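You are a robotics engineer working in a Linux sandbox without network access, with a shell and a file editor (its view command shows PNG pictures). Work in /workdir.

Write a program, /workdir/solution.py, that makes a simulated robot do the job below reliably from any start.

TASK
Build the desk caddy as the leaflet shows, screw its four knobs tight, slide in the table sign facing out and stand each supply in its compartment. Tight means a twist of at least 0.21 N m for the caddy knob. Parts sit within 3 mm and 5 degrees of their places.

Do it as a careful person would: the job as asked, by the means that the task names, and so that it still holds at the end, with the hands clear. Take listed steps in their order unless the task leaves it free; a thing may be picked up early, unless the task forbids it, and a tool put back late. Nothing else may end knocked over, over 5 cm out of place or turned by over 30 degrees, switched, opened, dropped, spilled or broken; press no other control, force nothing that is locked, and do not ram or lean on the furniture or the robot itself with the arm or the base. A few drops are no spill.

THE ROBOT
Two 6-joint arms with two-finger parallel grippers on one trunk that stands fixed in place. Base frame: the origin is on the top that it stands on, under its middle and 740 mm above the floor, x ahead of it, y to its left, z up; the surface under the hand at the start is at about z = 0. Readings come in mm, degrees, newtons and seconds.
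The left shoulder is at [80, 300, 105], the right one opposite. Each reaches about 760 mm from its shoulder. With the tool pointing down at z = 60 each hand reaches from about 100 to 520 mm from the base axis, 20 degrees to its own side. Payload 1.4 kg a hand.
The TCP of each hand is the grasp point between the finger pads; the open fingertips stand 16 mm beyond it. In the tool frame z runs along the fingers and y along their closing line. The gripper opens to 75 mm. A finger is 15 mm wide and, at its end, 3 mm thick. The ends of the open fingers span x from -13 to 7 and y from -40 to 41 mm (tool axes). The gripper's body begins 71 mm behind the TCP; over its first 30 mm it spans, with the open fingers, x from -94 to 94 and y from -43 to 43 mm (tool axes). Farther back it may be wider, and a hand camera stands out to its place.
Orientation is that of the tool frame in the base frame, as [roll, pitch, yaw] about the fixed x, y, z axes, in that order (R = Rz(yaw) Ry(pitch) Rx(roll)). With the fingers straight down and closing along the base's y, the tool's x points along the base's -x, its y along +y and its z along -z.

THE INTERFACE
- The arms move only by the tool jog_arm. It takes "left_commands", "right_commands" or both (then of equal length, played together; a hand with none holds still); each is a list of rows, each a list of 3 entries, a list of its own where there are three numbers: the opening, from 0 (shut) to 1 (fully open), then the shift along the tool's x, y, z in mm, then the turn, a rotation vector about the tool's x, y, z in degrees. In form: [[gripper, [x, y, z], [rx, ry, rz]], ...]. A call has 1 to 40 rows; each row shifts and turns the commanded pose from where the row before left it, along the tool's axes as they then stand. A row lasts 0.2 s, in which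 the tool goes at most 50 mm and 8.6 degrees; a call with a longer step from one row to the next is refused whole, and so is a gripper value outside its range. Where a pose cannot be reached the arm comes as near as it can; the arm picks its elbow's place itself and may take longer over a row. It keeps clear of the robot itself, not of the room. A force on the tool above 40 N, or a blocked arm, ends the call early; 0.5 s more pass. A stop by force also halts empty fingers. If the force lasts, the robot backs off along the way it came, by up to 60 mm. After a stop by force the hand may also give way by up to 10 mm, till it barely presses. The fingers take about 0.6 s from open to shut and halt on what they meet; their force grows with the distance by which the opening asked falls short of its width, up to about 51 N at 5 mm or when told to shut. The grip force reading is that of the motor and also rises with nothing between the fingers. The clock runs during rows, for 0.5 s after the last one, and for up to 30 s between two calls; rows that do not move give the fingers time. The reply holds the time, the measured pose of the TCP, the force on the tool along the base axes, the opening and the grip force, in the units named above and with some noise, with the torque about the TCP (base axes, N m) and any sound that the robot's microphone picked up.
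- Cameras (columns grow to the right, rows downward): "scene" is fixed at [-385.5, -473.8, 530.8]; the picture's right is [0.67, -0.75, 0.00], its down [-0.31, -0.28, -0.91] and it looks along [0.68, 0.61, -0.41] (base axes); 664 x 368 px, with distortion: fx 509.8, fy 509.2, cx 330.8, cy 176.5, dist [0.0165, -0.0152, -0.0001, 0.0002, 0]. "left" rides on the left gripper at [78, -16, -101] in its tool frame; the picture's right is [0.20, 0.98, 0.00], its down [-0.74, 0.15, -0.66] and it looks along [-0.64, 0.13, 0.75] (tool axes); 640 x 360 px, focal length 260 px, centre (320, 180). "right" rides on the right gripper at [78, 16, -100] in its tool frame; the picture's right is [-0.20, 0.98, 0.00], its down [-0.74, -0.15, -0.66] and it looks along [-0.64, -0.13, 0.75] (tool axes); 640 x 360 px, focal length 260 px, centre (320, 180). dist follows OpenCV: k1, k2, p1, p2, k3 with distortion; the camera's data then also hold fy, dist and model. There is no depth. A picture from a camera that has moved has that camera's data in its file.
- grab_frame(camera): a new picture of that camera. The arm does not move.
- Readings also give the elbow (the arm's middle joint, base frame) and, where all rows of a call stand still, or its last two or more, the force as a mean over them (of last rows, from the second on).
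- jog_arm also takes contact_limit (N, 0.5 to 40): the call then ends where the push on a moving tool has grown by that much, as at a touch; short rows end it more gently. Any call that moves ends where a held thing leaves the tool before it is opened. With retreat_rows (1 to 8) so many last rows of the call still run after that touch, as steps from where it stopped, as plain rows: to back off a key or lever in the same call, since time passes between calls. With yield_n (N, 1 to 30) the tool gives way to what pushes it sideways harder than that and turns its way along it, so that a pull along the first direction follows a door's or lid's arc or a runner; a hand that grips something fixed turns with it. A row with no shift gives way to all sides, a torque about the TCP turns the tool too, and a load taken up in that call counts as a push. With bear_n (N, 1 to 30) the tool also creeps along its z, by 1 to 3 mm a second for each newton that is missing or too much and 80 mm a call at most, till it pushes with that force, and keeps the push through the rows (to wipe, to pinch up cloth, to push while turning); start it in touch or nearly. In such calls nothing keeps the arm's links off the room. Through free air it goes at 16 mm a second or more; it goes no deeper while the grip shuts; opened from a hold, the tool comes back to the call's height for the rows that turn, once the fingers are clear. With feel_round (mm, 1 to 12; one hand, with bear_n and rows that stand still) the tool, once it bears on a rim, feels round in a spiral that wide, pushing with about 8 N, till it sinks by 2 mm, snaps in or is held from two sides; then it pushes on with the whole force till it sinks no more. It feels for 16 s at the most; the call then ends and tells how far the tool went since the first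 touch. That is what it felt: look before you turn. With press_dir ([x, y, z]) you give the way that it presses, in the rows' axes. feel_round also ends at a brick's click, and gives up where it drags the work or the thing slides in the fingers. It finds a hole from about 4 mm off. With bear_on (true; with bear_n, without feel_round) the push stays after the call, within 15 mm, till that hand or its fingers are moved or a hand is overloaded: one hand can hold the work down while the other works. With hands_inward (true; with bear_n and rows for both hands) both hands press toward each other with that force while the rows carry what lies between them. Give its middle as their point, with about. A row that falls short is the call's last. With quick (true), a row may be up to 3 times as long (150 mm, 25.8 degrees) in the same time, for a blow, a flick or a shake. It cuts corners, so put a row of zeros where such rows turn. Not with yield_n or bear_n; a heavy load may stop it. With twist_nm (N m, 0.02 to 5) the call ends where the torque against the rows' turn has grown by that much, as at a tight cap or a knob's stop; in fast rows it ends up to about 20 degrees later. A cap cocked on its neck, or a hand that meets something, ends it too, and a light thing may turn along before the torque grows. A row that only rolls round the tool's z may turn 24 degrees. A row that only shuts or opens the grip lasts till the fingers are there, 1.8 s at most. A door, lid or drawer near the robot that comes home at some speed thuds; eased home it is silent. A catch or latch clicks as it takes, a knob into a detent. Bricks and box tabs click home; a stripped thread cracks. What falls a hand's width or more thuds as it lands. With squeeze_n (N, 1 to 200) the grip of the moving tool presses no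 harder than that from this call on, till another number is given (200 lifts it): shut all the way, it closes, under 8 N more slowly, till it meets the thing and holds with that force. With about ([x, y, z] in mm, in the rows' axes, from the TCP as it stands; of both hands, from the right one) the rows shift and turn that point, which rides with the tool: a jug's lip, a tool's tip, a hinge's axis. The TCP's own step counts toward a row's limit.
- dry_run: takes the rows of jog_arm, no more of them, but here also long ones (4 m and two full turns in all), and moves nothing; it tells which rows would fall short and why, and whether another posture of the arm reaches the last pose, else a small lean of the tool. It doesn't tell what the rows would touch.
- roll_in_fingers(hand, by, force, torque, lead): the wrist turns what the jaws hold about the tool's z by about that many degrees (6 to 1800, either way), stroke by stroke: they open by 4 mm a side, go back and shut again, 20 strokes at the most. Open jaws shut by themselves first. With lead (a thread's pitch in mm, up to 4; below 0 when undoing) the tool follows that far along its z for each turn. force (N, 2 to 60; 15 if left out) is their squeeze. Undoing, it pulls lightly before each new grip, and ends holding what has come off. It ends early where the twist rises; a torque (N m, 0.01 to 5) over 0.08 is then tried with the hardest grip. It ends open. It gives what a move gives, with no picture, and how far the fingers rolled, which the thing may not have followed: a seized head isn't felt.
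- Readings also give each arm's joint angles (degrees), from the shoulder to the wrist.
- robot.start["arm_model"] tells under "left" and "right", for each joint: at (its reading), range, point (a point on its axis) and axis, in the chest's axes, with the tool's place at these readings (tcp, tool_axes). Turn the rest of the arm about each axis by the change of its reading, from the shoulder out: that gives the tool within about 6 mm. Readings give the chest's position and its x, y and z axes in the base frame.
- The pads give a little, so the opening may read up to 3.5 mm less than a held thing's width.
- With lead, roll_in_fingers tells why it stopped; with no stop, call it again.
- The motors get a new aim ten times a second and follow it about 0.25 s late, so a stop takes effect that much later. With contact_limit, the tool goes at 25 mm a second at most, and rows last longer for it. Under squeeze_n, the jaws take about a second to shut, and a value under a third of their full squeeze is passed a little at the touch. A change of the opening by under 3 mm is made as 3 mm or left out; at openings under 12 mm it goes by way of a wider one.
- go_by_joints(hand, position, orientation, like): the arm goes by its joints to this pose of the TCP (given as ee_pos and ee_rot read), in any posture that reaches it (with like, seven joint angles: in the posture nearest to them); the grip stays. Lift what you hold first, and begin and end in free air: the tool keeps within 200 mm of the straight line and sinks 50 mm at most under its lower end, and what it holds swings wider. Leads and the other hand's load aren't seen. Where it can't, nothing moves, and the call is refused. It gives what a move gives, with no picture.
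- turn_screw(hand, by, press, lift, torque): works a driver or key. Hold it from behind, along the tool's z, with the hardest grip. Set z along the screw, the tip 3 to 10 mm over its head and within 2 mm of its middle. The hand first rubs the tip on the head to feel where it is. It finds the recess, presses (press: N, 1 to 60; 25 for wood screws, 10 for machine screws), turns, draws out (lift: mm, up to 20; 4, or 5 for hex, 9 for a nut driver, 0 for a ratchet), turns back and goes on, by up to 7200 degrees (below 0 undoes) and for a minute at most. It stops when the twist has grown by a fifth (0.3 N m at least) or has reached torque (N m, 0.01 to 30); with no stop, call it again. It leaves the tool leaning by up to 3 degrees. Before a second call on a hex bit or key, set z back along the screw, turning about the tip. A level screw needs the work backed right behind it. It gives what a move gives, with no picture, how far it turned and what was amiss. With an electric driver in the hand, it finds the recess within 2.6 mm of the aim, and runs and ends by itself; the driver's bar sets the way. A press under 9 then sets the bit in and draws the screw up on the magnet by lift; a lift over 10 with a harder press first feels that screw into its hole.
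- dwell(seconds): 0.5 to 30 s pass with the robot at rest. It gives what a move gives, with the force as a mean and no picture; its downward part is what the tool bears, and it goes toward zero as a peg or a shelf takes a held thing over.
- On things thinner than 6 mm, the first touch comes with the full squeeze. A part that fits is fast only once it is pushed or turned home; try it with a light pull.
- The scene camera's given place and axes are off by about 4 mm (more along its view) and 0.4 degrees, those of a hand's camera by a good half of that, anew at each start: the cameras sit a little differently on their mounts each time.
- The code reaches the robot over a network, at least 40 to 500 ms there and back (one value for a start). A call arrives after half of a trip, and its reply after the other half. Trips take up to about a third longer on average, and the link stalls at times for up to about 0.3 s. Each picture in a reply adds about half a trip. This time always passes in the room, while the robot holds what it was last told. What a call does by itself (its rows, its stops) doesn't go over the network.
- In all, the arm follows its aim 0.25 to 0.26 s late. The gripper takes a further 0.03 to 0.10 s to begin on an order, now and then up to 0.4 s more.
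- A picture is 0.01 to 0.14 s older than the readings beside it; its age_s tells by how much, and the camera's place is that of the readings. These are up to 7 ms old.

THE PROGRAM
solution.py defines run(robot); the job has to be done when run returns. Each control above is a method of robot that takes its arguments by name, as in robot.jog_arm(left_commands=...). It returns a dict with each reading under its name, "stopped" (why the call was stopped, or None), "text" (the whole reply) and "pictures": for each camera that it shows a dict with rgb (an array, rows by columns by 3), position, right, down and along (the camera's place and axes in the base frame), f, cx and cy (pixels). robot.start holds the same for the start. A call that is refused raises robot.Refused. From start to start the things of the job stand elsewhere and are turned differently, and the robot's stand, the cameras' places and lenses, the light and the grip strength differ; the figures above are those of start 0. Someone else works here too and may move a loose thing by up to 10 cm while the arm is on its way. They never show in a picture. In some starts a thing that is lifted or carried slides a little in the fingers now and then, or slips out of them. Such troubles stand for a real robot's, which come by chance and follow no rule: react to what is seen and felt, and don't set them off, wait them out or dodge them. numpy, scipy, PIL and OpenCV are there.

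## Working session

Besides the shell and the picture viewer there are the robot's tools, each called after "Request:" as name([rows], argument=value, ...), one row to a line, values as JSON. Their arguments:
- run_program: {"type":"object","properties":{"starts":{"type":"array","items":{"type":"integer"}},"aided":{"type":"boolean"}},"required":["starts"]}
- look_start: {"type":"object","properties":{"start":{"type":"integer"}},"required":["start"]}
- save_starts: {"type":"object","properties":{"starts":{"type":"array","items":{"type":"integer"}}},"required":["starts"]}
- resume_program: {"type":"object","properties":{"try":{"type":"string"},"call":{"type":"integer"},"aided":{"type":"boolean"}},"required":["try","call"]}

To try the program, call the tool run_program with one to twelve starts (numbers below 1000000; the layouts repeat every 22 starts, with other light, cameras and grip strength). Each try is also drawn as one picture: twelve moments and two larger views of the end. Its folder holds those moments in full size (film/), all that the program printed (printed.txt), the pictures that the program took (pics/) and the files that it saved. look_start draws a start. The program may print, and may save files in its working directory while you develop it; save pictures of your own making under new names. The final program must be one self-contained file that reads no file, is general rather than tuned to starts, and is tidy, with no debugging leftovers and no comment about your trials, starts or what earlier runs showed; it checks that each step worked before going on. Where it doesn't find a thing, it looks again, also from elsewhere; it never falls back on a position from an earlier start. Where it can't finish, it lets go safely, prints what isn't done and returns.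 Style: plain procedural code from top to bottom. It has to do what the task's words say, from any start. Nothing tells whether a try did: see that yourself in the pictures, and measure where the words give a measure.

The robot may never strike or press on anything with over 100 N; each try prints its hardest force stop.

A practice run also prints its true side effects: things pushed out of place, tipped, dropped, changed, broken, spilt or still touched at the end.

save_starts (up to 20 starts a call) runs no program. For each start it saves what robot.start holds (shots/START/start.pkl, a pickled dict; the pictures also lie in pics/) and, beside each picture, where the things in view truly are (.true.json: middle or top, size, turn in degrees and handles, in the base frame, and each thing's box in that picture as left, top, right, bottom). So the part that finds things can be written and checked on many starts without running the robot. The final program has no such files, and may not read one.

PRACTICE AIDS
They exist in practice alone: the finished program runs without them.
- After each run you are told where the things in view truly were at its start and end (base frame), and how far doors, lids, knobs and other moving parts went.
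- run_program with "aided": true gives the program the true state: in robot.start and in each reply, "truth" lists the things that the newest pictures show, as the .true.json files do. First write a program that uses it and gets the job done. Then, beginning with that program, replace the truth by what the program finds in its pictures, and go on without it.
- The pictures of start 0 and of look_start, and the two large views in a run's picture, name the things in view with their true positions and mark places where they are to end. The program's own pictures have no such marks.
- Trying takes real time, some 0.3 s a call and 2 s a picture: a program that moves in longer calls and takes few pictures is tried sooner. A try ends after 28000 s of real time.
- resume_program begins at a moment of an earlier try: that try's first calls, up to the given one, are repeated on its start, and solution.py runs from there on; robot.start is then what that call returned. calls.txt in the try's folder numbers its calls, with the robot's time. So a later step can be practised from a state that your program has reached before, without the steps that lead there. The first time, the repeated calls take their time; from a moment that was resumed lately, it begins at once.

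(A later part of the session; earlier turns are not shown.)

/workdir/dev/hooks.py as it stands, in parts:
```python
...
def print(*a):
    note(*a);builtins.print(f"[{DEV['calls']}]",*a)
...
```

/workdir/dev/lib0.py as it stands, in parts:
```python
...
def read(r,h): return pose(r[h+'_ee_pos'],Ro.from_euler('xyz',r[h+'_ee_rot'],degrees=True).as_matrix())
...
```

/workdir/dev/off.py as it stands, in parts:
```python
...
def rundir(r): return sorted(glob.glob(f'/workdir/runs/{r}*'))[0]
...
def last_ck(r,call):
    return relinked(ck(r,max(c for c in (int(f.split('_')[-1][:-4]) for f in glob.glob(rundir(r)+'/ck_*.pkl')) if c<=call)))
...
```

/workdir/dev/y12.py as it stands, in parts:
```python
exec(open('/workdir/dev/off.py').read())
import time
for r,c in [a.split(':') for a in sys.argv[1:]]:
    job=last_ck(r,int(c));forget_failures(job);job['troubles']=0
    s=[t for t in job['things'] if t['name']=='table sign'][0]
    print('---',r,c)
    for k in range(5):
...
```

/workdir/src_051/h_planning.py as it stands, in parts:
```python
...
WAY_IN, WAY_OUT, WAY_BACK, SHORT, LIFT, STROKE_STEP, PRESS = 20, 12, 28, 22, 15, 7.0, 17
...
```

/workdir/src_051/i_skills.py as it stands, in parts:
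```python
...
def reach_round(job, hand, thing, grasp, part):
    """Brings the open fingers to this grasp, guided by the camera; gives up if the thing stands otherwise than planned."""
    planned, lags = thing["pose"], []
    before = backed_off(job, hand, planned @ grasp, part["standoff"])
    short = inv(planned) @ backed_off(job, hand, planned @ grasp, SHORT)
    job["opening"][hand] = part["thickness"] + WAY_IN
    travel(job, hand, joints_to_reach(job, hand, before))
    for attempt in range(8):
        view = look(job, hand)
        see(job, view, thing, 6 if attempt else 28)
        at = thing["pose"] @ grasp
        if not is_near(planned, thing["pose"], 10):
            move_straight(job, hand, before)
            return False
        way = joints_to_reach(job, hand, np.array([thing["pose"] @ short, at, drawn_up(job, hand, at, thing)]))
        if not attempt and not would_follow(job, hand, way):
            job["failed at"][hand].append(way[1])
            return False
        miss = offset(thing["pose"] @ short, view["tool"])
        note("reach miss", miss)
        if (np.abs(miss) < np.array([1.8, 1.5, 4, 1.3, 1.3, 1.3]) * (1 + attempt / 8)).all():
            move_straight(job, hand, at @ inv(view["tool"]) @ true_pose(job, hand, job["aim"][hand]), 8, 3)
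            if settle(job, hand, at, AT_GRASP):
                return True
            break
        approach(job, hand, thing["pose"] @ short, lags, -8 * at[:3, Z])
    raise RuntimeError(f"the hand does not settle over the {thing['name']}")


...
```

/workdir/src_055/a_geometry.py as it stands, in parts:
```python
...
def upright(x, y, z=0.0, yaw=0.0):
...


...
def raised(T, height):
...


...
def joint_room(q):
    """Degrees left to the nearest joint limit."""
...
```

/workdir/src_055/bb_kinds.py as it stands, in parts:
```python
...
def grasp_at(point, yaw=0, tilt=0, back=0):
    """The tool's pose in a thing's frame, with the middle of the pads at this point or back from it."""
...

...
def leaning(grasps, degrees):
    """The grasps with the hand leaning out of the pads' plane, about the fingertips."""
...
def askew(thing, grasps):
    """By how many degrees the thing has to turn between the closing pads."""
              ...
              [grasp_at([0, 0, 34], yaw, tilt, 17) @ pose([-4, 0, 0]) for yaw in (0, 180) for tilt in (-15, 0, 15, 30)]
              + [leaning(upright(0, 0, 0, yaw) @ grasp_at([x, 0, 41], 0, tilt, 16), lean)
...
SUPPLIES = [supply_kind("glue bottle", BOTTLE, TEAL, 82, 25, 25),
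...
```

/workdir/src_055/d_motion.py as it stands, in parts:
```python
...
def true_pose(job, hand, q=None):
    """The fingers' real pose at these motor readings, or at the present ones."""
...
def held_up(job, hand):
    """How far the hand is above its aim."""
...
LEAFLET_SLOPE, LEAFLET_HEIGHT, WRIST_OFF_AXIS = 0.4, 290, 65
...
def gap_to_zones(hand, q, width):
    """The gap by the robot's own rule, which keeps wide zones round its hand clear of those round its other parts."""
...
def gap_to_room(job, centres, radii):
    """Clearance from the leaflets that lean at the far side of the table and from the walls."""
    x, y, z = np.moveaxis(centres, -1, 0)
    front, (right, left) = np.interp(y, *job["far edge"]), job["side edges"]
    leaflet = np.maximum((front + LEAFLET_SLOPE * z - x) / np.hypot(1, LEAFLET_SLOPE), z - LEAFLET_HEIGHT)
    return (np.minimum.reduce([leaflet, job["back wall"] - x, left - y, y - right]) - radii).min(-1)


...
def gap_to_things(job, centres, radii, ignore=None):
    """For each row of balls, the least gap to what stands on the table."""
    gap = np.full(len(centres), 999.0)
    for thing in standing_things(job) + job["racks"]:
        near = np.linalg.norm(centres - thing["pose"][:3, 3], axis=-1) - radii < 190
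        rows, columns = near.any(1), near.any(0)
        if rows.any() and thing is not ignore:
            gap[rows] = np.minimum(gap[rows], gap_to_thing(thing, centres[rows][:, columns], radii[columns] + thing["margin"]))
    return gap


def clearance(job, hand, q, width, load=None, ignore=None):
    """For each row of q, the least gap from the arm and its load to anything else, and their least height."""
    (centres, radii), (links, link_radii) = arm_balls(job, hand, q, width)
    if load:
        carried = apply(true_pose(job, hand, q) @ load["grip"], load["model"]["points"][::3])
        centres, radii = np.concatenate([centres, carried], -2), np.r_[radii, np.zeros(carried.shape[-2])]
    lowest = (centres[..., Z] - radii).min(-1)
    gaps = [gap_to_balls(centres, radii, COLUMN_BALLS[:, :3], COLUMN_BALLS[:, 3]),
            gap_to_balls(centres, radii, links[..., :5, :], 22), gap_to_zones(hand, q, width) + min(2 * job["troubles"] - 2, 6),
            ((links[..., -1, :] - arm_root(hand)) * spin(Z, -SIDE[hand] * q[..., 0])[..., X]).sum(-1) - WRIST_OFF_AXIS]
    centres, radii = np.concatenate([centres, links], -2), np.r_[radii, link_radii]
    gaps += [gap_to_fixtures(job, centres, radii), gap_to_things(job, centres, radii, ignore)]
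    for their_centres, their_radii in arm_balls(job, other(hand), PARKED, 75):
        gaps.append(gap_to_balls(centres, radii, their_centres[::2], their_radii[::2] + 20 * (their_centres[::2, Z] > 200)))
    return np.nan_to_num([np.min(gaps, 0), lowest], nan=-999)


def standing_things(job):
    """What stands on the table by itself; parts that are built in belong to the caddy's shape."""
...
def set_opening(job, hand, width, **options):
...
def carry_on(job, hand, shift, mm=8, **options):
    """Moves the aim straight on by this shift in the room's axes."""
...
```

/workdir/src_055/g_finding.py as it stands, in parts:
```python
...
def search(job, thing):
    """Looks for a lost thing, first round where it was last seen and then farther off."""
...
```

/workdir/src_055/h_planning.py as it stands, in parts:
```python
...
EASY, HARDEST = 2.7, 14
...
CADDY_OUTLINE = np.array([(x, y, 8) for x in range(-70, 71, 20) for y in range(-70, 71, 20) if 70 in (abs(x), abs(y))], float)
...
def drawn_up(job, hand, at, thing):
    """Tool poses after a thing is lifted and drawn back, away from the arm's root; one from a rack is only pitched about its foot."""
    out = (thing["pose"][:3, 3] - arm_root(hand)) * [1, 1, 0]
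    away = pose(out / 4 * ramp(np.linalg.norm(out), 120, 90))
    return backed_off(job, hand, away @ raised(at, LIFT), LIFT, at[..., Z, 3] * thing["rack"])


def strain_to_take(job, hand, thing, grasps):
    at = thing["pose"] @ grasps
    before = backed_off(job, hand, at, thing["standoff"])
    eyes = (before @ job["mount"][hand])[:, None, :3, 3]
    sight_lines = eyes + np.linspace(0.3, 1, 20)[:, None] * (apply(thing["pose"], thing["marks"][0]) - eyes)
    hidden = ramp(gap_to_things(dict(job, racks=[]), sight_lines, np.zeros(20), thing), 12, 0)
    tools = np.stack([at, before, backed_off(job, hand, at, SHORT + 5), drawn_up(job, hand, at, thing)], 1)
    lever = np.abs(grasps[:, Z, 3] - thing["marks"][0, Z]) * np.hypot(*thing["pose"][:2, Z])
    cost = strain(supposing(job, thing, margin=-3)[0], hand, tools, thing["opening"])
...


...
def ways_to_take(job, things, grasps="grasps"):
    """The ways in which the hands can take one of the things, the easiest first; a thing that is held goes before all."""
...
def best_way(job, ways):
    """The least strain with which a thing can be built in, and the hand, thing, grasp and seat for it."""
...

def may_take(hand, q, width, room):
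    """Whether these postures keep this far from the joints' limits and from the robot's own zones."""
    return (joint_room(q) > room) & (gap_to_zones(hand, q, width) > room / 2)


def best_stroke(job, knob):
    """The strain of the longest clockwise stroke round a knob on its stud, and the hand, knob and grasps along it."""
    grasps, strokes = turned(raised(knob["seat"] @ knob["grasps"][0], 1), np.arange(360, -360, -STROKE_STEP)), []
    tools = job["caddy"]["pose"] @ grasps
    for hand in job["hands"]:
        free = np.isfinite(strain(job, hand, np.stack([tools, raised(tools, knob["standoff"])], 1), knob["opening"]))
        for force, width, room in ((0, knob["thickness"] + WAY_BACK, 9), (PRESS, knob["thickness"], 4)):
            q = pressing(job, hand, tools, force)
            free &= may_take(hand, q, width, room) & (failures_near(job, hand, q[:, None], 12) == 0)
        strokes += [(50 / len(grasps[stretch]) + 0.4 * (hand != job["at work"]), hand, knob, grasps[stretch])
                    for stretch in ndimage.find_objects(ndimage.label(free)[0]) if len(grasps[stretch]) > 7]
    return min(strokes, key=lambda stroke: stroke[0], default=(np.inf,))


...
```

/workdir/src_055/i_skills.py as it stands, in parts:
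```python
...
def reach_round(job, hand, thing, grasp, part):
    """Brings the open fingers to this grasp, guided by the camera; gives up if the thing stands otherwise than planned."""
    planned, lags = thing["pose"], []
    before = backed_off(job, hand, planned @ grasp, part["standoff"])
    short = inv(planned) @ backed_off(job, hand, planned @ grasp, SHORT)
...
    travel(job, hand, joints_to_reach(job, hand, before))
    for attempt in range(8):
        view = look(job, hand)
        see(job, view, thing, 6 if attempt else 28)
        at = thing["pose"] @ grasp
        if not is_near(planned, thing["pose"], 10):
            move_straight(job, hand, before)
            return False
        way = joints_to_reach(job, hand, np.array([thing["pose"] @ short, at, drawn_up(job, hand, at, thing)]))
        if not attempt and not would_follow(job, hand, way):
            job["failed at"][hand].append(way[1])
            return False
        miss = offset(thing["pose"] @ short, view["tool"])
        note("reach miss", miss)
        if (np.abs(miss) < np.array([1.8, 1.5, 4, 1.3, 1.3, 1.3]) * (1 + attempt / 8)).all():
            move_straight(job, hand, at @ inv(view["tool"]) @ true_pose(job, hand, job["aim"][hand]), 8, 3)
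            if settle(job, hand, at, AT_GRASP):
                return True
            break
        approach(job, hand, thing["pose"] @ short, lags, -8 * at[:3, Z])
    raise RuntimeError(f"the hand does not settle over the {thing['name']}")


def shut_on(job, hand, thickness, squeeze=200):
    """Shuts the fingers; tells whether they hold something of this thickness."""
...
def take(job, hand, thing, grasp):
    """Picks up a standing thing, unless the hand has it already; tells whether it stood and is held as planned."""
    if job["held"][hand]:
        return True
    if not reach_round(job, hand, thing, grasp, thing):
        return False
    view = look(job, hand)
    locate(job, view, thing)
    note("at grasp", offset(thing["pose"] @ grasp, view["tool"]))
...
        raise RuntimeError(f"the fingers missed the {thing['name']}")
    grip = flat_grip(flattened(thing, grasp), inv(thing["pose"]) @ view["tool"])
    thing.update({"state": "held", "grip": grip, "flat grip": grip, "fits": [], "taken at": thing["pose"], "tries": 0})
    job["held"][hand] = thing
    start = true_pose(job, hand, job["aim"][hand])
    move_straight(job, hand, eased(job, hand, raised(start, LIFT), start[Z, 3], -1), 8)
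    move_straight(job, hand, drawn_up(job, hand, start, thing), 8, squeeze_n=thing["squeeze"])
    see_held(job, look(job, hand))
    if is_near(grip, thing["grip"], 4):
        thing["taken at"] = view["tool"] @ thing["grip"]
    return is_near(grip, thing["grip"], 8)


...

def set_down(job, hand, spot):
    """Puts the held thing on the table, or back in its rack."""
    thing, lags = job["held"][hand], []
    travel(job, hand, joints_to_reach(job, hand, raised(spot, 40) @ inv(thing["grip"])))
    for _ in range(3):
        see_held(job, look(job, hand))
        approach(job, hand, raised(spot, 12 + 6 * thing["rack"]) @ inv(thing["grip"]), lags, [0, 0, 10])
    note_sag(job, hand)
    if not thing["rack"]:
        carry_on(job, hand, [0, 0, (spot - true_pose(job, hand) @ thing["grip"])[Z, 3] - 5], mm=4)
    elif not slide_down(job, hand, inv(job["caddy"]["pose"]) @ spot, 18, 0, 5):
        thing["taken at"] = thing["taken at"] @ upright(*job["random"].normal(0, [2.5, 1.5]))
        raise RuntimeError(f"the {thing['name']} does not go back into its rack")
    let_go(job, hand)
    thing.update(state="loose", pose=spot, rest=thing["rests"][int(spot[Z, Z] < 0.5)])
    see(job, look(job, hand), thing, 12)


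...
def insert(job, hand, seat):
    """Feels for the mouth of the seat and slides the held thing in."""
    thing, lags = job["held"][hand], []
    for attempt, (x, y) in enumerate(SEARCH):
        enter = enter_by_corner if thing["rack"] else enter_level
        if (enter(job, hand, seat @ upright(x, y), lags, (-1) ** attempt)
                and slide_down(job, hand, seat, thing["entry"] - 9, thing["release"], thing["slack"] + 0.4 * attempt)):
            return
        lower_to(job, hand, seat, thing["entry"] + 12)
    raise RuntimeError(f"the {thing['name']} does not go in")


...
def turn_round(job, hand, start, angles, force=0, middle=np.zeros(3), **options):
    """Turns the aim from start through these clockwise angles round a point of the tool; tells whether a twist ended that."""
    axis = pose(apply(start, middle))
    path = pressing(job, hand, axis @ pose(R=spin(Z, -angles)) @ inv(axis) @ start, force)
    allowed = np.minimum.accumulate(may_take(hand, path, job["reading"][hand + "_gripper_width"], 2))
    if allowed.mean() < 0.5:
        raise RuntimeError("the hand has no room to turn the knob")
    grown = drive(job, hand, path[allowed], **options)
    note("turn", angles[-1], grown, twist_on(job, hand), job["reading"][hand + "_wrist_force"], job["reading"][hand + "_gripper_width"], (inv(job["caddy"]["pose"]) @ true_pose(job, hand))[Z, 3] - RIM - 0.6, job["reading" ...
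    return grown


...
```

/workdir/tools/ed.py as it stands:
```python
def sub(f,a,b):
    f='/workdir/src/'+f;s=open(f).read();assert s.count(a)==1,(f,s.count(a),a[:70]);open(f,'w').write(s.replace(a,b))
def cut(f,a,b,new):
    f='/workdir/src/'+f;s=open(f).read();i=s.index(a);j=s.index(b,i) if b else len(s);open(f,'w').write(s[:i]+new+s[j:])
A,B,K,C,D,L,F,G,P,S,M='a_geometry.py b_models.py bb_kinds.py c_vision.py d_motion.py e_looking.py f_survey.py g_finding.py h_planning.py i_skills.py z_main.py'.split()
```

```bash
cd /workdir && cat > /tmp/e1.py <<'EOF'
exec(open('/workdir/tools/ed.py').read())
sub(D,'''    front, (right, left) = np.interp(y, *job["far edge"]), job["side edges"]
    leaflet = np.maximum((front + LEAFLET_SLOPE * z - x) / np.hypot(1, LEAFLET_SLOPE), z - LEAFLET_HEIGHT)
    return (np.minimum.reduce([leaflet, job["back wall"] - x, left - y, y - right]) - radii).min(-1)
''','''    ahead = {aside: (np.interp(y + aside, *job["far edge"]) + LEAFLET_SLOPE * z - x) / np.hypot(1, LEAFLET_SLOPE)
             for aside in (0, -15, 15, -30, 30)}
    leaflet = np.minimum.reduce([ahead[0]] + [np.hypot(np.maximum(gap, 0), aside) for aside, gap in ahead.items()])
    right, left = job["side edges"]
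    return (np.minimum.reduce([np.maximum(leaflet, z - LEAFLET_HEIGHT), job["back wall"] - x, left - y, y - right]) - radii).min(-1)
''')
sub(D,'''    for thing in standing_things(job) + job["racks"]:
''','''    loose_in_caddy = [dict(t, pose=job["caddy"]["pose"] @ t["seat"], margin=3) for t in job["things"]
                      if t["state"] == "built" and t["margin"] and ignore is not job["caddy"]]
    for thing in standing_things(job) + job["racks"] + loose_in_caddy:
''')
sub(D,'+ min(2 * job["troubles"] - 2, 6),','+ min(job["troubles"] - 3, 0),')
sub(P,'''def may_take(hand, q, width, room):
    """Whether these postures keep this far from the joints' limits and from the robot's own zones."""
    return (joint_room(q) > room) & (gap_to_zones(hand, q, width) > room / 2)
''','''def may_take(hand, q, width, room, gap):
    """Whether these postures keep this room to the joints' limits and this gap to the robot's own zones."""
    return (joint_room(q) > room) & (gap_to_zones(hand, q, width) > gap)
''')
sub(P,'may_take(hand, q, width, room) &','may_take(hand, q, width, room, 9) &')
sub(S,'"_gripper_width"], 2))','"_gripper_width"], 2, 4))')
sub(P,"WAY_OUT, WAY_BACK, SHORT, LIFT, STROKE_STEP, PRESS = 12, 28, 22, 15, 7.0, 17","WAY_OUT, WAY_BACK, SHORT, LIFT, STROKE_STEP, PRESS = 12, 28, 22, 18, 7.0, 17")
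sub(P,"away @ raised(at, LIFT), LIFT, at","away @ raised(at, LIFT), 12, at")
sub(P,'askew(thing, grasps) / (4 if thing["rack"] else 10) + lever / 15','askew(thing, grasps) / 8 + lever / 15')
sub(S,'''    if not shut_on(job, hand, thing["thickness"] + askew(thing, grasp) / 6, 10 if askew(thing, grasp) > 6 else thing["squeeze"]):
''','''    gently = askew(thing, grasp) > 3 and not thing["rack"]
    if not shut_on(job, hand, thing["thickness"] + askew(thing, grasp) / 6, 10 if gently else thing["squeeze"]):
''')
sub(K,'''[leaning(upright(0, 0, 0, yaw) @ grasp_at([x, 0, 41], 0, tilt, 16), lean)
                 for yaw in (0, 180) for x in (0, 10, 17) for tilt in (-22, -28, -34, -40) for lean in range(-10, 11, 5)], 3,''','''[leaning(upright(0, 0, 0, yaw) @ grasp_at([x, 0, z], 0, tilt, 16), lean) for x, z in ((0, 41), (10, 41), (18, 42))
                 for yaw in (0, 180) for tilt in (-22, -28, -34, -39) for lean in (-9, -6, 0, 6, 9)], 3,''')
sub(K,"way_in=11","way_in=9")
sub(S,'''    job["opening"][hand] = part["thickness"] + WAY_IN
''' if 0 else '''    job["opening"][hand] = part["opening"]
''','''    if job["opening"][hand] > part["opening"] + 10:
        set_opening(job, hand, part["opening"], rest=3)
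    job["opening"][hand] = part["opening"]
''')
sub(S,'thing["slack"] + 0.4 * attempt','thing["slack"] * (1 + attempt / 4.5)')
sub(S,'''    if not thing["rack"]:
        carry_on(job, hand, [0, 0, (spot - true_pose(job, hand) @ thing["grip"])[Z, 3] - 5], mm=4)
''','''    if not thing["rack"]:
        touch_down(job, hand, (true_pose(job, hand) @ thing["grip"] - spot)[Z, 3])
''')
sub(S,'''def set_down(job, hand, spot):''','''def touch_down(job, hand, height):
    """Lowers the held thing by this height and on till the table bears it."""
    for step in (height + 5, 3, 3, 3):
        carry_on(job, hand, [0, 0, -step], mm=4)
        if held_up(job, hand) + job["sag"] > 2.5:
            return


def set_down(job, hand, spot):''')
EOF
python3 /tmp/e1.py; cat > dev/y21.py <<'EOF'
exec(open('/workdir/dev/off.py').read())
import re,time
# compare logged "direct" costs and stroke lengths with what the present code gives
for r in sys.argv[2:]:
    N=open(rundir(r)+'/notes.txt').read().split('\n');out=[];t0=time.time()
    for i,n in enumerate(N):
        if 'CHECKPOINT before' in n and re.search(sys.argv[1],n):
            c=int(n[1:].split()[0]);m=N[i+1]
            job=last_ck(r,c)
            if ' direct ' in m:
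                name=n.split('before ')[1];left=[t for t in job['things'] if t['name']==name and t['state'] in('loose','held')]
                out.append('%s %s>%.1f'%(name[:6],m.split()[-1],best_way(job,ways_to_take(job,left))[0]))
            elif 'tightening' in m:
                k=[t for t in job['things'] if t['state']=='started'][0];b=best_stroke(job,k)
                out.append('stroke %s>%s'%(m.split()[-1] if ' tighten ' in m else 'slide',len(b[3]) if len(b)>1 else 0))
    print(r,round(time.time()-t0),' | '.join(out))
EOF
python3 dev/y21.py "crayon|stick|pencil" 055_start4{36,38,58,60,34,18,19,20}; python3 dev/y21.py "knob" 055_start4{36,38,58,60,34,18,19,20}
```

```text
055_start436 0 crayon 4.63>4.7 | crayon inf>inf | crayon inf>inf | crayon 5.23>5.2 | glue s inf>inf | glue s 4.39>inf | pencil 3.54>4.0
055_start438 1 crayon inf>inf | crayon 3.78>3.8 | glue s 4.26>4.7 | pencil inf>inf | pencil inf>inf | pencil 3.83>4.3
055_start458 0 crayon 5.18>5.2 | glue s 4.98>inf | pencil 3.73>4.2
055_start460 0 crayon 5.89>5.9 | glue s 3.62>4.0 | pencil 7.66>inf
055_start434 0 crayon 4.15>4.1 | glue s inf>inf | glue s 3.08>inf | pencil 3.63>4.1
055_start418 0 crayon 5.83>5.8 | glue s inf>inf | glue s 5.96>inf | pencil 4.41>6.8
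055_start419 0 crayon 6.0>6.0 | glue s inf>inf | glue s inf>inf | glue s 3.78>inf | pencil 3.85>4.3
055_start420 0 crayon 5.42>5.4 | crayon 3.21>3.2 | glue s inf>inf | glue s 4.01>inf | pencil 3.74>4.2
055_start436 1 knob 0.41>0.4 | stroke 34>34 | knob 0.43>0.4 | stroke 34>34 | stroke 35>35 | knob 0.92>0.9 | stroke 34>34 | knob inf>inf | knob 1.41>1.4 | stroke slide>0 | stroke 36>17 | stroke 33>16
055_start438 2 knob 0.54>0.5 | stroke 34>34 | stroke 35>35 | knob 0.55>0.5 | stroke 34>34 | knob 2.08>3.0 | knob 3.77>4.7 | knob 5.75>7.5 | knob 2.43>2.5 | stroke 35>35 | knob inf>inf | knob 1.32>1.3 | stroke 36>31
055_start458 1 knob 0.42>0.4 | stroke 34>34 | knob 0.43>0.4 | stroke 33>33 | stroke 33>33 | stroke 33>33 | knob 1.18>1.2 | stroke 35>35 | knob inf>inf | knob 0.38>0.4 | stroke 34>34
055_start460 2 knob 0.57>0.6 | stroke 34>34 | knob 0.72>0.7 | stroke 34>34 | knob 1.87>2.6 | knob 3.12>4.9 | knob 5.36>5.4 | knob 2.11>2.1 | stroke 34>34 | knob inf>inf | knob 1.41>1.4 | knob inf>inf | knob 3.39>3.4 | stroke 26>25
055_start434 1 knob 0.33>0.3 | knob 2.75>2.7 | stroke 17>17 | knob 0.61>0.6 | stroke 34>34 | knob 0.76>0.8 | stroke 15>10 | knob inf>inf | knob inf>inf | knob 1.06>1.1 | stroke 29>29
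055_start418 2 knob 0.78>0.8 | knob 3.79>3.8 | knob 6.73>6.7 | knob 2.02>2.0 | stroke 22>22 | knob 0.76>0.8 | stroke 35>35 | knob 0.88>0.9 | stroke 33>33 | knob 2.23>2.2 | stroke 35>33 | stroke 32>16 | stroke 14>13 | stroke 10>0 | stroke slide>0 | stroke 31>17
055_start419 1 knob 0.65>0.6 | stroke 35>35 | knob 0.83>0.8 | stroke 34>34 | stroke 34>34 | knob 1.72>1.7 | stroke 34>34 | knob inf>inf | knob inf>inf | knob inf>inf | knob inf>inf | knob 0.77>0.8 | stroke 33>33 | stroke 34>34
055_start420 1 knob 0.35>0.4 | stroke 34>34 | knob 0.49>0.5 | stroke 35>35 | knob 1.63>1.6 | stroke 34>34 | knob inf>inf | knob inf>inf | knob inf>inf | knob inf>inf | knob inf>inf | knob inf>inf | knob inf>inf | knob inf>inf | knob 0.54>0.5 | stroke 33>33
```

```bash
cd /workdir && ls && wc -l src/* && grep -n "loose_in_caddy" -r src | head -20
```

```text
dev
pics
runs
shots
solution.py
src
src_037
src_039
src_044
src_045
src_049
src_050
src_051
src_055
src_bak1
src_bak_032
start0
tools
v
   150 src/a_geometry.py
   104 src/b_models.py
   118 src/bb_kinds.py
   231 src/c_vision.py
   386 src/d_motion.py
   334 src/e_looking.py
    78 src/f_survey.py
   195 src/g_finding.py
   317 src/h_planning.py
   410 src/i_skills.py
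   112 src/z_main.py
  2435 total
src/d_motion.py:119:    loose_in_caddy = [dict(t, pose=job["caddy"]["pose"] @ t["seat"], margin=3) for t in job["things"]
src/d_motion.py:121:    for thing in standing_things(job) + job["racks"] + loose_in_caddy:
```

```bash
cd /workdir && diff -r src_055 src | head -250
```

```text
diff -r src_055/bb_kinds.py src/bb_kinds.py
108,110c108,110
<               + [leaning(upright(0, 0, 0, yaw) @ grasp_at([x, 0, 41], 0, tilt, 16), lean)
<                  for yaw in (0, 180) for x in (0, 10, 17) for tilt in (-22, -28, -34, -40) for lean in range(-10, 11, 5)], 3,
<               [upright(0, -58.45, 38)], 34.3, look_alike=2, rack=True, steepest=42, release=4, way_in=11)]
---
>               + [leaning(upright(0, 0, 0, yaw) @ grasp_at([x, 0, z], 0, tilt, 16), lean) for x, z in ((0, 41), (10, 41), (18, 42))
>                  for yaw in (0, 180) for tilt in (-22, -28, -34, -39) for lean in (-9, -6, 0, 6, 9)], 3,
>               [upright(0, -58.45, 38)], 34.3, look_alike=2, rack=True, steepest=42, release=4, way_in=9)]
diff -r src_055/d_motion.py src/d_motion.py
104,106c104,108
<     front, (right, left) = np.interp(y, *job["far edge"]), job["side edges"]
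<     leaflet = np.maximum((front + LEAFLET_SLOPE * z - x) / np.hypot(1, LEAFLET_SLOPE), z - LEAFLET_HEIGHT)
<     return (np.minimum.reduce([leaflet, job["back wall"] - x, left - y, y - right]) - radii).min(-1)
---
>     ahead = {aside: (np.interp(y + aside, *job["far edge"]) + LEAFLET_SLOPE * z - x) / np.hypot(1, LEAFLET_SLOPE)
>              for aside in (0, -15, 15, -30, 30)}
>     leaflet = np.minimum.reduce([ahead[0]] + [np.hypot(np.maximum(gap, 0), aside) for aside, gap in ahead.items()])
>     right, left = job["side edges"]
>     return (np.minimum.reduce([np.maximum(leaflet, z - LEAFLET_HEIGHT), job["back wall"] - x, left - y, y - right]) - radii).min(-1)
117c119,121
<     for thing in standing_things(job) + job["racks"]:
---
>     loose_in_caddy = [dict(t, pose=job["caddy"]["pose"] @ t["seat"], margin=3) for t in job["things"]
>                       if t["state"] == "built" and t["margin"] and ignore is not job["caddy"]]
>     for thing in standing_things(job) + job["racks"] + loose_in_caddy:
133c137
<             gap_to_balls(centres, radii, links[..., :5, :], 22), gap_to_zones(hand, q, width) + min(2 * job["troubles"] - 2, 6),
---
>             gap_to_balls(centres, radii, links[..., :5, :], 22), gap_to_zones(hand, q, width) + min(job["troubles"] - 3, 0),
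diff -r src_055/h_planning.py src/h_planning.py
4c4
< WAY_OUT, WAY_BACK, SHORT, LIFT, STROKE_STEP, PRESS = 12, 28, 22, 15, 7.0, 17
---
> WAY_OUT, WAY_BACK, SHORT, LIFT, STROKE_STEP, PRESS = 12, 28, 22, 18, 7.0, 17
60c60
<     return backed_off(job, hand, away @ raised(at, LIFT), LIFT, at[..., Z, 3] * thing["rack"])
---
>     return backed_off(job, hand, away @ raised(at, LIFT), 12, at[..., Z, 3] * thing["rack"])
72c72
<     return cost + hidden + askew(thing, grasps) / (4 if thing["rack"] else 10) + lever / 15
---
>     return cost + hidden + askew(thing, grasps) / 8 + lever / 15
221,223c221,223
< def may_take(hand, q, width, room):
<     """Whether these postures keep this far from the joints' limits and from the robot's own zones."""
<     return (joint_room(q) > room) & (gap_to_zones(hand, q, width) > room / 2)
---
> def may_take(hand, q, width, room, gap):
>     """Whether these postures keep this room to the joints' limits and this gap to the robot's own zones."""
>     return (joint_room(q) > room) & (gap_to_zones(hand, q, width) > gap)
234c234
<             free &= may_take(hand, q, width, room) & (failures_near(job, hand, q[:, None], 12) == 0)
---
>             free &= may_take(hand, q, width, room, 9) & (failures_near(job, hand, q[:, None], 12) == 0)
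diff -r src_055/i_skills.py src/i_skills.py
27a28,29
>     if job["opening"][hand] > part["opening"] + 10:
>         set_opening(job, hand, part["opening"], rest=3)
69c71,72
<     if not shut_on(job, hand, thing["thickness"] + askew(thing, grasp) / 6, 10 if askew(thing, grasp) > 6 else thing["squeeze"]):
---
>     gently = askew(thing, grasp) > 3 and not thing["rack"]
>     if not shut_on(job, hand, thing["thickness"] + askew(thing, grasp) / 6, 10 if gently else thing["squeeze"]):
100a104,111
> def touch_down(job, hand, height):
>     """Lowers the held thing by this height and on till the table bears it."""
>     for step in (height + 5, 3, 3, 3):
>         carry_on(job, hand, [0, 0, -step], mm=4)
>         if held_up(job, hand) + job["sag"] > 2.5:
>             return
> 
> 
110c121
<         carry_on(job, hand, [0, 0, (spot - true_pose(job, hand) @ thing["grip"])[Z, 3] - 5], mm=4)
---
>         touch_down(job, hand, (true_pose(job, hand) @ thing["grip"] - spot)[Z, 3])
237c248
<                 and slide_down(job, hand, seat, thing["entry"] - 9, thing["release"], thing["slack"] + 0.4 * attempt)):
---
>                 and slide_down(job, hand, seat, thing["entry"] - 9, thing["release"], thing["slack"] * (1 + attempt / 4.5))):
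304c315
<     allowed = np.minimum.accumulate(may_take(hand, path, job["reading"][hand + "_gripper_width"], 2))
---
>     allowed = np.minimum.accumulate(may_take(hand, path, job["reading"][hand + "_gripper_width"], 2, 4))
```

```bash
cd /workdir && sed -n 60,175p src/d_motion.py
```

```text
def on_both_fingers(balls, width):
    return np.vstack([balls * [1, side, 1, 1] + [0, side * width / 2, 0, 0] for side in (1, -1)])


def arm_balls(job, hand, q, width):
    """Centres and radii of balls that cover the hand, and of balls that cover the arm's links."""
    joints = arm_chain(hand, q)[0]
    local = np.vstack([on_both_fingers(FINGER_BALLS, width), BODY_BALLS, [*apply(job["mount"][hand], np.array([0, 0, -10])), 28]])
    links = joints[:1] + [a + (b - a) * k / count for a, b, count in zip(joints, joints[1:], (5, 5, 1)) for k in range(1, count + 1)]
    return (apply(true_pose(job, hand, q), local[:, :3]), local[:, 3]), (np.stack(links, -2), LINK_RADII)


def gap_to_thing(thing, centres, radii):
    """For each row of balls, the least gap to the thing."""
    model, local = thing["model"], apply(inv(thing["pose"]), centres.reshape(-1, 3)).T[:, None].copy()
    x, y, radius, bottom, top, _ = model["cylinders"].T[..., None]
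    beyond_boxes = np.maximum(model["low"].T[..., None] - local, local - model["high"].T[..., None])
    beyond_cylinders = np.stack([np.hypot(local[X] - x, local[Y] - y) - radius, np.maximum(bottom - local[Z], local[Z] - top)])
    gaps = [np.sqrt(np.square(np.maximum(d, 0)).sum(0)) + np.minimum(d.max(0), 0) for d in (beyond_boxes, beyond_cylinders)]
    return (np.vstack(gaps).min(0).reshape(centres.shape[:-1]) - radii).min(-1)


def gap_to_balls(centres, radii, other_centres, other_radii):
    distance = np.sqrt(sum(np.square(centres[..., None, :, k] - other_centres[..., :, None, k]) for k in (X, Y, Z)))
    return ((distance - np.reshape(other_radii, (-1, 1))).min(-2) - radii).min(-1)


def gap_to_zones(hand, q, width):
    """The gap by the robot's own rule, which keeps wide zones round its hand clear of those round its other parts."""
    own = np.vstack([on_both_fingers(FINGER_ZONES, width), HAND_ZONES * [1, SIDE[hand], 1, 1]])
    centres = apply(tool_at(hand, q), own[:, :3])
    elbow_room = 150.5 + 0.23 * q[..., 1] - q[..., 2]
    gaps = [3 * elbow_room, gap_to_balls(centres, own[:, 3], FIXED_ZONES[:, :3], FIXED_ZONES[:, 3])]
    for arm, angles in ((hand, q), (other(hand), PARKED)):
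        shoulder = pose(arm_root(arm), spin(Z, -SIDE[arm] * angles[..., 0])) @ pose([SHOULDER_OUT, 0, 0])
        for frame, zones in ((shoulder, SHOULDER_ZONES), (shoulder @ pose(R=spin(Y, angles[..., 1])), UPPER_ARM_ZONES)):
            gaps.append(gap_to_balls(centres, own[:, 3], apply(frame, zones[:, :3]), zones[:, 3]))
    return np.min(gaps, 0)


def gap_to_room(job, centres, radii):
    """Clearance from the leaflets that lean at the far side of the table and from the walls."""
    x, y, z = np.moveaxis(centres, -1, 0)
    ahead = {aside: (np.interp(y + aside, *job["far edge"]) + LEAFLET_SLOPE * z - x) / np.hypot(1, LEAFLET_SLOPE)
             for aside in (0, -15, 15, -30, 30)}
    leaflet = np.minimum.reduce([ahead[0]] + [np.hypot(np.maximum(gap, 0), aside) for aside, gap in ahead.items()])
    right, left = job["side edges"]
    return (np.minimum.reduce([np.maximum(leaflet, z - LEAFLET_HEIGHT), job["back wall"] - x, left - y, y - right]) - radii).min(-1)


def gap_to_fixtures(job, centres, radii):
    """Clearance from the room and from the camera's mast."""
    return np.minimum(gap_to_room(job, centres, radii), gap_to_balls(centres, radii, MAST_BALLS[:, :3], MAST_BALLS[:, 3]))


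def gap_to_things(job, centres, radii, ignore=None):
    """For each row of balls, the least gap to what stands on the table."""
    gap = np.full(len(centres), 999.0)
    loose_in_caddy = [dict(t, pose=job["caddy"]["pose"] @ t["seat"], margin=3) for t in job["things"]
                      if t["state"] == "built" and t["margin"] and ignore is not job["caddy"]]
    for thing in standing_things(job) + job["racks"] + loose_in_caddy:
        near = np.linalg.norm(centres - thing["pose"][:3, 3], axis=-1) - radii < 190
        rows, columns = near.any(1), near.any(0)
        if rows.any() and thing is not ignore:
            gap[rows] = np.minimum(gap[rows], gap_to_thing(thing, centres[rows][:, columns], radii[columns] + thing["margin"]))
    return gap


def clearance(job, hand, q, width, load=None, ignore=None):
    """For each row of q, the least gap from the arm and its load to anything else, and their least height."""
    (centres, radii), (links, link_radii) = arm_balls(job, hand, q, width)
    if load:
        carried = apply(true_pose(job, hand, q) @ load["grip"], load["model"]["points"][::3])
        centres, radii = np.concatenate([centres, carried], -2), np.r_[radii, np.zeros(carried.shape[-2])]
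    lowest = (centres[..., Z] - radii).min(-1)
    gaps = [gap_to_balls(centres, radii, COLUMN_BALLS[:, :3], COLUMN_BALLS[:, 3]),
            gap_to_balls(centres, radii, links[..., :5, :], 22), gap_to_zones(hand, q, width) + min(job["troubles"] - 3, 0),
            ((links[..., -1, :] - arm_root(hand)) * spin(Z, -SIDE[hand] * q[..., 0])[..., X]).sum(-1) - WRIST_OFF_AXIS]
    centres, radii = np.concatenate([centres, links], -2), np.r_[radii, link_radii]
    gaps += [gap_to_fixtures(job, centres, radii), gap_to_things(job, centres, radii, ignore)]
    for their_centres, their_radii in arm_balls(job, other(hand), PARKED, 75):
        gaps.append(gap_to_balls(centres, radii, their_centres[::2], their_radii[::2] + 20 * (their_centres[::2, Z] > 200)))
    return np.nan_to_num([np.min(gaps, 0), lowest], nan=-999)


def standing_things(job):
    """What stands on the table by itself; parts that are built in belong to the caddy's shape."""
    return [t for t in job["things"] if t["state"] == "loose"]


# ---------------------------------------------------------------- moving

FRICTION = np.array([0.2, 0.42, 0.47, 0.38, 0.35, 0.3])
DEGREES_PER_NM = np.array([0.72, 0.72, 0.72, 5.7, 5.7, 5.7])


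def friction_at(q):
    """By how many degrees each joint trails its motor; at the shoulder that grows with the reach."""
    return FRICTION + [0, max(0.55 * np.sin(np.radians(q[1])), -0.25), 0, 0, 0, 0]


def pressing(job, hand, tools, force):
    """The aims with which the hand, held by a knob in these poses, presses down on the caddy with this force.

    It leans toward the caddy's middle, since the caddy turns easily while the load is on one corner.
    """
    q, point = joints_to_reach(job, hand, tools), 0.4 * tools[:, None] + 0.6 * job["caddy"]["pose"]
    point[..., Z, 3] = tools[:, None, Z, 3]
    nudged = true_pose(job, hand, q[:, None] + np.degrees(0.001) * np.eye(6)) @ inv(tools[:, None]) @ point
    return q + force * (point - nudged)[..., Z, 3] * DEGREES_PER_NM


def rows_through(job, hand, postures):
    poses, opening = tool_at(hand, postures), float(np.clip(job["opening"][hand] / 75, 0, 1))
    return [[opening, step[:3].tolist(), step[3:].tolist()] for step in map(offset, poses[:-1], poses[1:])]
```

```bash
cd /workdir && cat src/bb_kinds.py
```

```text
# ---------------------------------------------------------------- the parts and supplies

def grasp_at(point, yaw=0, tilt=0, back=0):
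    """The tool's pose in a thing's frame, with the middle of the pads at this point or back from it."""
    return pose(point, spin(Z, yaw) @ spin(Y, -tilt) @ DOWN) @ pose([2, 0, -back])


def grasps_round(height, step, tilts=(-55, -45, -30, -15, 0, 15, 30, 45, 55, 62)):
    return [grasp_at([0, 0, height], yaw, tilt, 9 * (abs(tilt) > 40)) for yaw in range(0, 360, step) for tilt in tilts]


def leaning(grasps, degrees):
    """The grasps with the hand leaning out of the pads' plane, about the fingertips."""
    tips, across = pose((grasps @ [0, 0, 12, 1])[..., :3]), np.cross([0, 0, 1], grasps[..., :3, Y])
    return tips @ pose(R=Rotation.from_rotvec(across * np.expand_dims(degrees, -1), degrees=True).as_matrix()) @ inv(tips) @ grasps


def is_round(thing):
    return len(thing["model"]["low"]) == 0


def flattened(thing, grasps):
    """The grasps as they are once the thing has turned to lie flat between the pads."""
    grasps = leaning(grasps, np.degrees(np.arcsin(grasps[..., Z, Y])))
    turn = 0.0 if is_round(thing) else wrap(np.degrees(np.arctan2(grasps[..., Y, Y], grasps[..., X, Y])), 90)
    return pose(R=spin(Z, -turn)) @ grasps


def askew(thing, grasps):
    """By how many degrees the thing has to turn between the closing pads."""
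    return np.degrees(np.linalg.norm((grasps - flattened(thing, grasps))[..., :3, Y], axis=-1))


def grasps_across(height, xs=(0,), y=0, centred=False):
    """Grasps by the faces of a plate; a centred one has the fingers' broad part in the middle, not their pads."""
    return [upright(x, y, 0, yaw) @ grasp_at([(0.32 * tilt - 9.9) * centred, 0, height], 0, tilt)
            for x in xs for yaw in (0, 180) for tilt in ((10, 20, 30) if centred else (-15, 0, 10, 20, 30))]


def kind(name, model, marks, grasps, thickness, seats, entry, count=1, look_alike=1,
         rack=False, topples=False, handles=(), squeeze=200, steepest=35, swing=(), release=0, slack=1.8, margin=0, way_in=20):
    """What is known about one kind of thing.

    marks are points inside it, and look_alike counts the turns at which it looks much the same.
    It is found standing, in a rack or by itself, or, if it topples, also on its side, to be turned by an overhand grasp.
    seats are its places in the caddy; it begins to go in at entry above them and is let go within slack of release.
    There the hand may tilt by steepest and must be able to turn by swing.
    handles are grasps by which it can move the caddy once it is built in.
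    A hand that passes it keeps off by margin more than usual; one that takes it comes opened by way_in more than it is thick.
    """
    rests = [pose([0, 0, RACK_FLOOR * rack])] + [pose([0, 0, thickness / 2], spin(Y, 90))] * topples
    return dict(name=name, model=model, marks=np.array(marks, float), colours=set(model["colours"]) - {OTHER},
                grasps=np.array(grasps), overhand=np.array(grasps_round(marks[0][Z] - 5, 180, (-104, -90, -76, 76, 90, 104))),
                thickness=thickness, opening=thickness + way_in, seats=np.array(seats), entry=entry, count=count,
                signs=np.zeros(look_alike), rack=rack, rests=rests, handles=np.array(handles),
                squeeze=squeeze, steepest=steepest, swing=swing, release=release, slack=slack, margin=margin,
                standoff=model["bounds"][1][Z] - grasps[0][Z, 3] + 42)


def centred(thing, rest):
    """The thing resting so, with its first mark over the origin."""
    return pose(apply(rest, thing["marks"][0]) * [-1, -1, 0]) @ rest


def rack_of(plate):
    """The part of a rack in which this plate stands."""
    reach = plate["model"]["bounds"][1][X] + 8
    return dict(model=make_model([(-reach, reach, -14, 14, -RACK_FLOOR, 13, BROWN)], step=20), pose=plate["pose"], margin=0)


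def plate_marks(middle=44):
    return [(0, 0, middle)] + [(x, 0, z) for x in (-40, -15, 15, 40) for z in (36, 52)]


def wall_kind(name, colour, turn, grasps):
    return kind(name + " wall", WALL[colour], plate_marks(), grasps, 8.8, [upright(0, 0, 0, turn) @ upright(0, -STUD, FLOOR)],
                62.6, look_alike=2, rack=True, handles=grasps_across(56, (-24, 24), centred=True) if colour != RED else ())


def supply_kind(name, model, colour, height, x, y):
    return kind(name, model, [(0, 0, z) for z in (55, 20, 32, 44, 98)],
                grasps_round(height, 15) + grasps_round(56, 180, (-62, -55, -45, 45, 55, 62)),
                2 * model["cylinders"][:, 2].max(), [upright(x, y, FLOOR, turn) for turn in range(0, 360, 15)], 62,
                topples=True, squeeze=15, slack=6, margin=5) | {"colours": {colour}}


RACK_FLOOR = 5.0
RACK_MARKS = [(x, y, 4) for x in (-22, 0, 22) for y in (-8, 8)]
POSTS = [kind("post", POST, [(0, 0, z) for z in (45, 30, 56)] + [(x, y, 50) for x in (-8, 8) for y in (-8, 8)],
              grasps_round(56, 90) + [grasp_at([0, 0, 59], yaw + turn, tilt, back) for yaw in range(0, 360, 90) for turn in (0, -12, 12)
                                      for tilt, back in ((-30, 13), (-35, 13), (-40, 13), (30, 4), (50, 4), (58, 4))],
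              24, [upright(x, y, POCKET_FLOOR, 90 * k) for k, (x, y) in enumerate(CORNERS)], 73.5,
              count=4, look_alike=4, topples=True, handles=grasps_round(56, 90, (-30, -15, 0, 15, 30, 45)))]
WALLS = [wall_kind("red", RED, 0, grasps_across(53.5, y=2.2, centred=True))] + [
    wall_kind(name, colour, turn, grasps_across(46, y=2.2)) for name, colour, turn in
    (("yellow", YELLOW, 90), ("green", GREEN, 180), ("blue", BLUE, 270))]
LOWERS = [kind("lower divider", LOWER, plate_marks(24), grasps_across(44), 4,
               [upright(0, 0, FLOOR, turn) for turn in (0, 180)], 62, rack=True)]
UPPERS = [kind("upper divider", UPPER, plate_marks(), grasps_across(50, (-25, 25), centred=True), 4,
               [upright(0, 0, FLOOR, turn) for turn in (90, 270)], 62, rack=True)]
KNOBS = [kind("knob", KNOB, [(0, 0, 8)] + [(x, y, 7) for x in (-6, 6) for y in (-6, 6)],
              [grasp_at([0, 0, height], yaw, tilt, 12) @ pose([-2, 0, 0]) for yaw in range(0, 360, 15)
               for tilt, height in ((0, 8), (20, 8), (40, 8), (-20, 9), (-30, 10), (-40, 11))], 27.6,
              [upright(x, y, RIM + 0.6, turn) for x, y in CORNERS for turn in range(0, 360, 15)], 7.4,
              count=4, steepest=5, swing=(-25, -50, -75, -100))]
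SIGNS = [kind("table sign", SIGN, [(x, 0, z) for x in (0, -17, 17) for z in (42, 28)],
              [grasp_at([0, 0, 34], yaw, tilt, 17) @ pose([-4, 0, 0]) for yaw in (0, 180) for tilt in (-15, 0, 15, 30)]
              + [leaning(upright(0, 0, 0, yaw) @ grasp_at([x, 0, z], 0, tilt, 16), lean) for x, z in ((0, 41), (10, 41), (18, 42))
                 for yaw in (0, 180) for tilt in (-22, -28, -34, -39) for lean in (-9, -6, 0, 6, 9)], 3,
              [upright(0, -58.45, 38)], 34.3, look_alike=2, rack=True, steepest=42, release=4, way_in=9)]
SUPPLIES = [supply_kind("glue bottle", BOTTLE, TEAL, 82, 25, 25),
            supply_kind("crayon tube", CRAYONS, ORANGE, 88, -25, -25),
            supply_kind("glue stick", STICK, PURPLE, 95, 25, -25),
            supply_kind("pencil tube", PENCILS, BLACK, 98, -25, 25)]
STEPS = [POSTS, WALLS, LOWERS, UPPERS, KNOBS, SIGNS] + [[supply] for supply in SUPPLIES]
KINDS = SUPPLIES + WALLS + UPPERS + LOWERS + SIGNS + POSTS + KNOBS
```

```bash
cd /workdir && sed -i 's/margin=3) for t in job\["things"\]/margin=1.2) for t in job["things"]/' src/d_motion.py && timeout 560 python3 dev/y21.py "crayon|stick|pencil" 055_start4{36,38,58,60,34,18,19,20} 2>&1 | cut -c1-200 | tail -40
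```

```text
055_start436 0 crayon 4.63>4.7 | crayon inf>inf | crayon inf>inf | crayon 5.23>5.2 | glue s inf>inf | glue s 4.39>4.6 | pencil 3.54>3.7
055_start438 1 crayon inf>inf | crayon 3.78>3.8 | glue s 4.26>4.4 | pencil inf>inf | pencil inf>inf | pencil 3.83>4.0
055_start458 0 crayon 5.18>5.2 | glue s 4.98>5.2 | pencil 3.73>3.9
055_start460 0 crayon 5.89>5.9 | glue s 3.62>3.8 | pencil 7.66>7.9
055_start434 0 crayon 4.15>4.1 | glue s inf>inf | glue s 3.08>3.2 | pencil 3.63>3.8
055_start418 0 crayon 5.83>5.8 | glue s inf>inf | glue s 5.96>6.1 | pencil 4.41>4.6
055_start419 0 crayon 6.0>6.0 | glue s inf>inf | glue s inf>inf | glue s 3.78>3.9 | pencil 3.85>4.0
055_start420 0 crayon 5.42>5.4 | crayon 3.21>3.2 | glue s inf>inf | glue s 4.01>4.2 | pencil 3.74>3.9
```

```bash
cd /workdir && python3 - <<'E'
exec(open('/workdir/tools/ed.py').read())
sub(D,'''    loose_in_caddy = [dict(t, pose=job["caddy"]["pose"] @ t["seat"], margin=1.2) for t in job["things"]
                      if t["state"] == "built" and t["margin"] and ignore is not job["caddy"]]
    for thing in standing_things(job) + job["racks"] + loose_in_caddy:''','''    for thing in standing_things(job) + job["racks"]:''')
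E
grep -n "loose_in" -r src; timeout 560 python3 dev/y12.py 051_start414:1067 050_start392:1164 044_start328:1100 055_start438:1021 2>&1 | cut -c1-220 | tail -30
```

```text
choice building_plans build left table sign 28.58 [  0.   -58.45  38.  ] -180.0
    time 0
    grasp [-23.75   1.11  57.01] tilt 29.0 askew 6.0 zones [ 2.68 24.36] room [6.06 6.36]
--- 050_start392 1164
direct table sign inf
choice clearing_plans slide_caddy left yellow wall 10.0 [146.87 497.55   0.29] -88.86
    time 20
direct table sign 6.28
choice building_plans build left table sign 28.58 [  0.   -58.45  38.  ] -180.0
    time 2
    grasp [-23.75   1.11  57.01] tilt 29.0 askew 6.0 zones [ 4.53 26.32] room [6.27 6.65]
--- 044_start328 1100
direct table sign inf
choice clearing_plans slide_caddy right yellow wall 10.0 [ 207.55 -119.27   -0.95] -46.97
    time 6
direct table sign 5.72
choice building_plans build right table sign 22.76 [  0.   -58.45  38.  ] 0.0
    time 4
    grasp [-22.14   1.16  57.52] tilt 23.0 askew 6.0 zones [ 4.17 25.55] room [6.53 6.28]
--- 055_start438 1021
direct table sign inf
choice clearing_plans slide_caddy right green wall 10.0 [ 203.78 -106.36   -0.15] -111.57
    time 6
direct table sign inf
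choice building_plans slide_caddy right green wall 10.0 [ 238.78 -106.36   -0.15] -81.57
    time 6
direct table sign 3.65
choice building_plans build right table sign 28.0 [  0.   -58.45  38.  ] 0.0
    time 0
    grasp [-23.75   0.    57.07] tilt 28.0 askew 0.0 zones [ 2.56 23.92] room [6.1  6.04]
```

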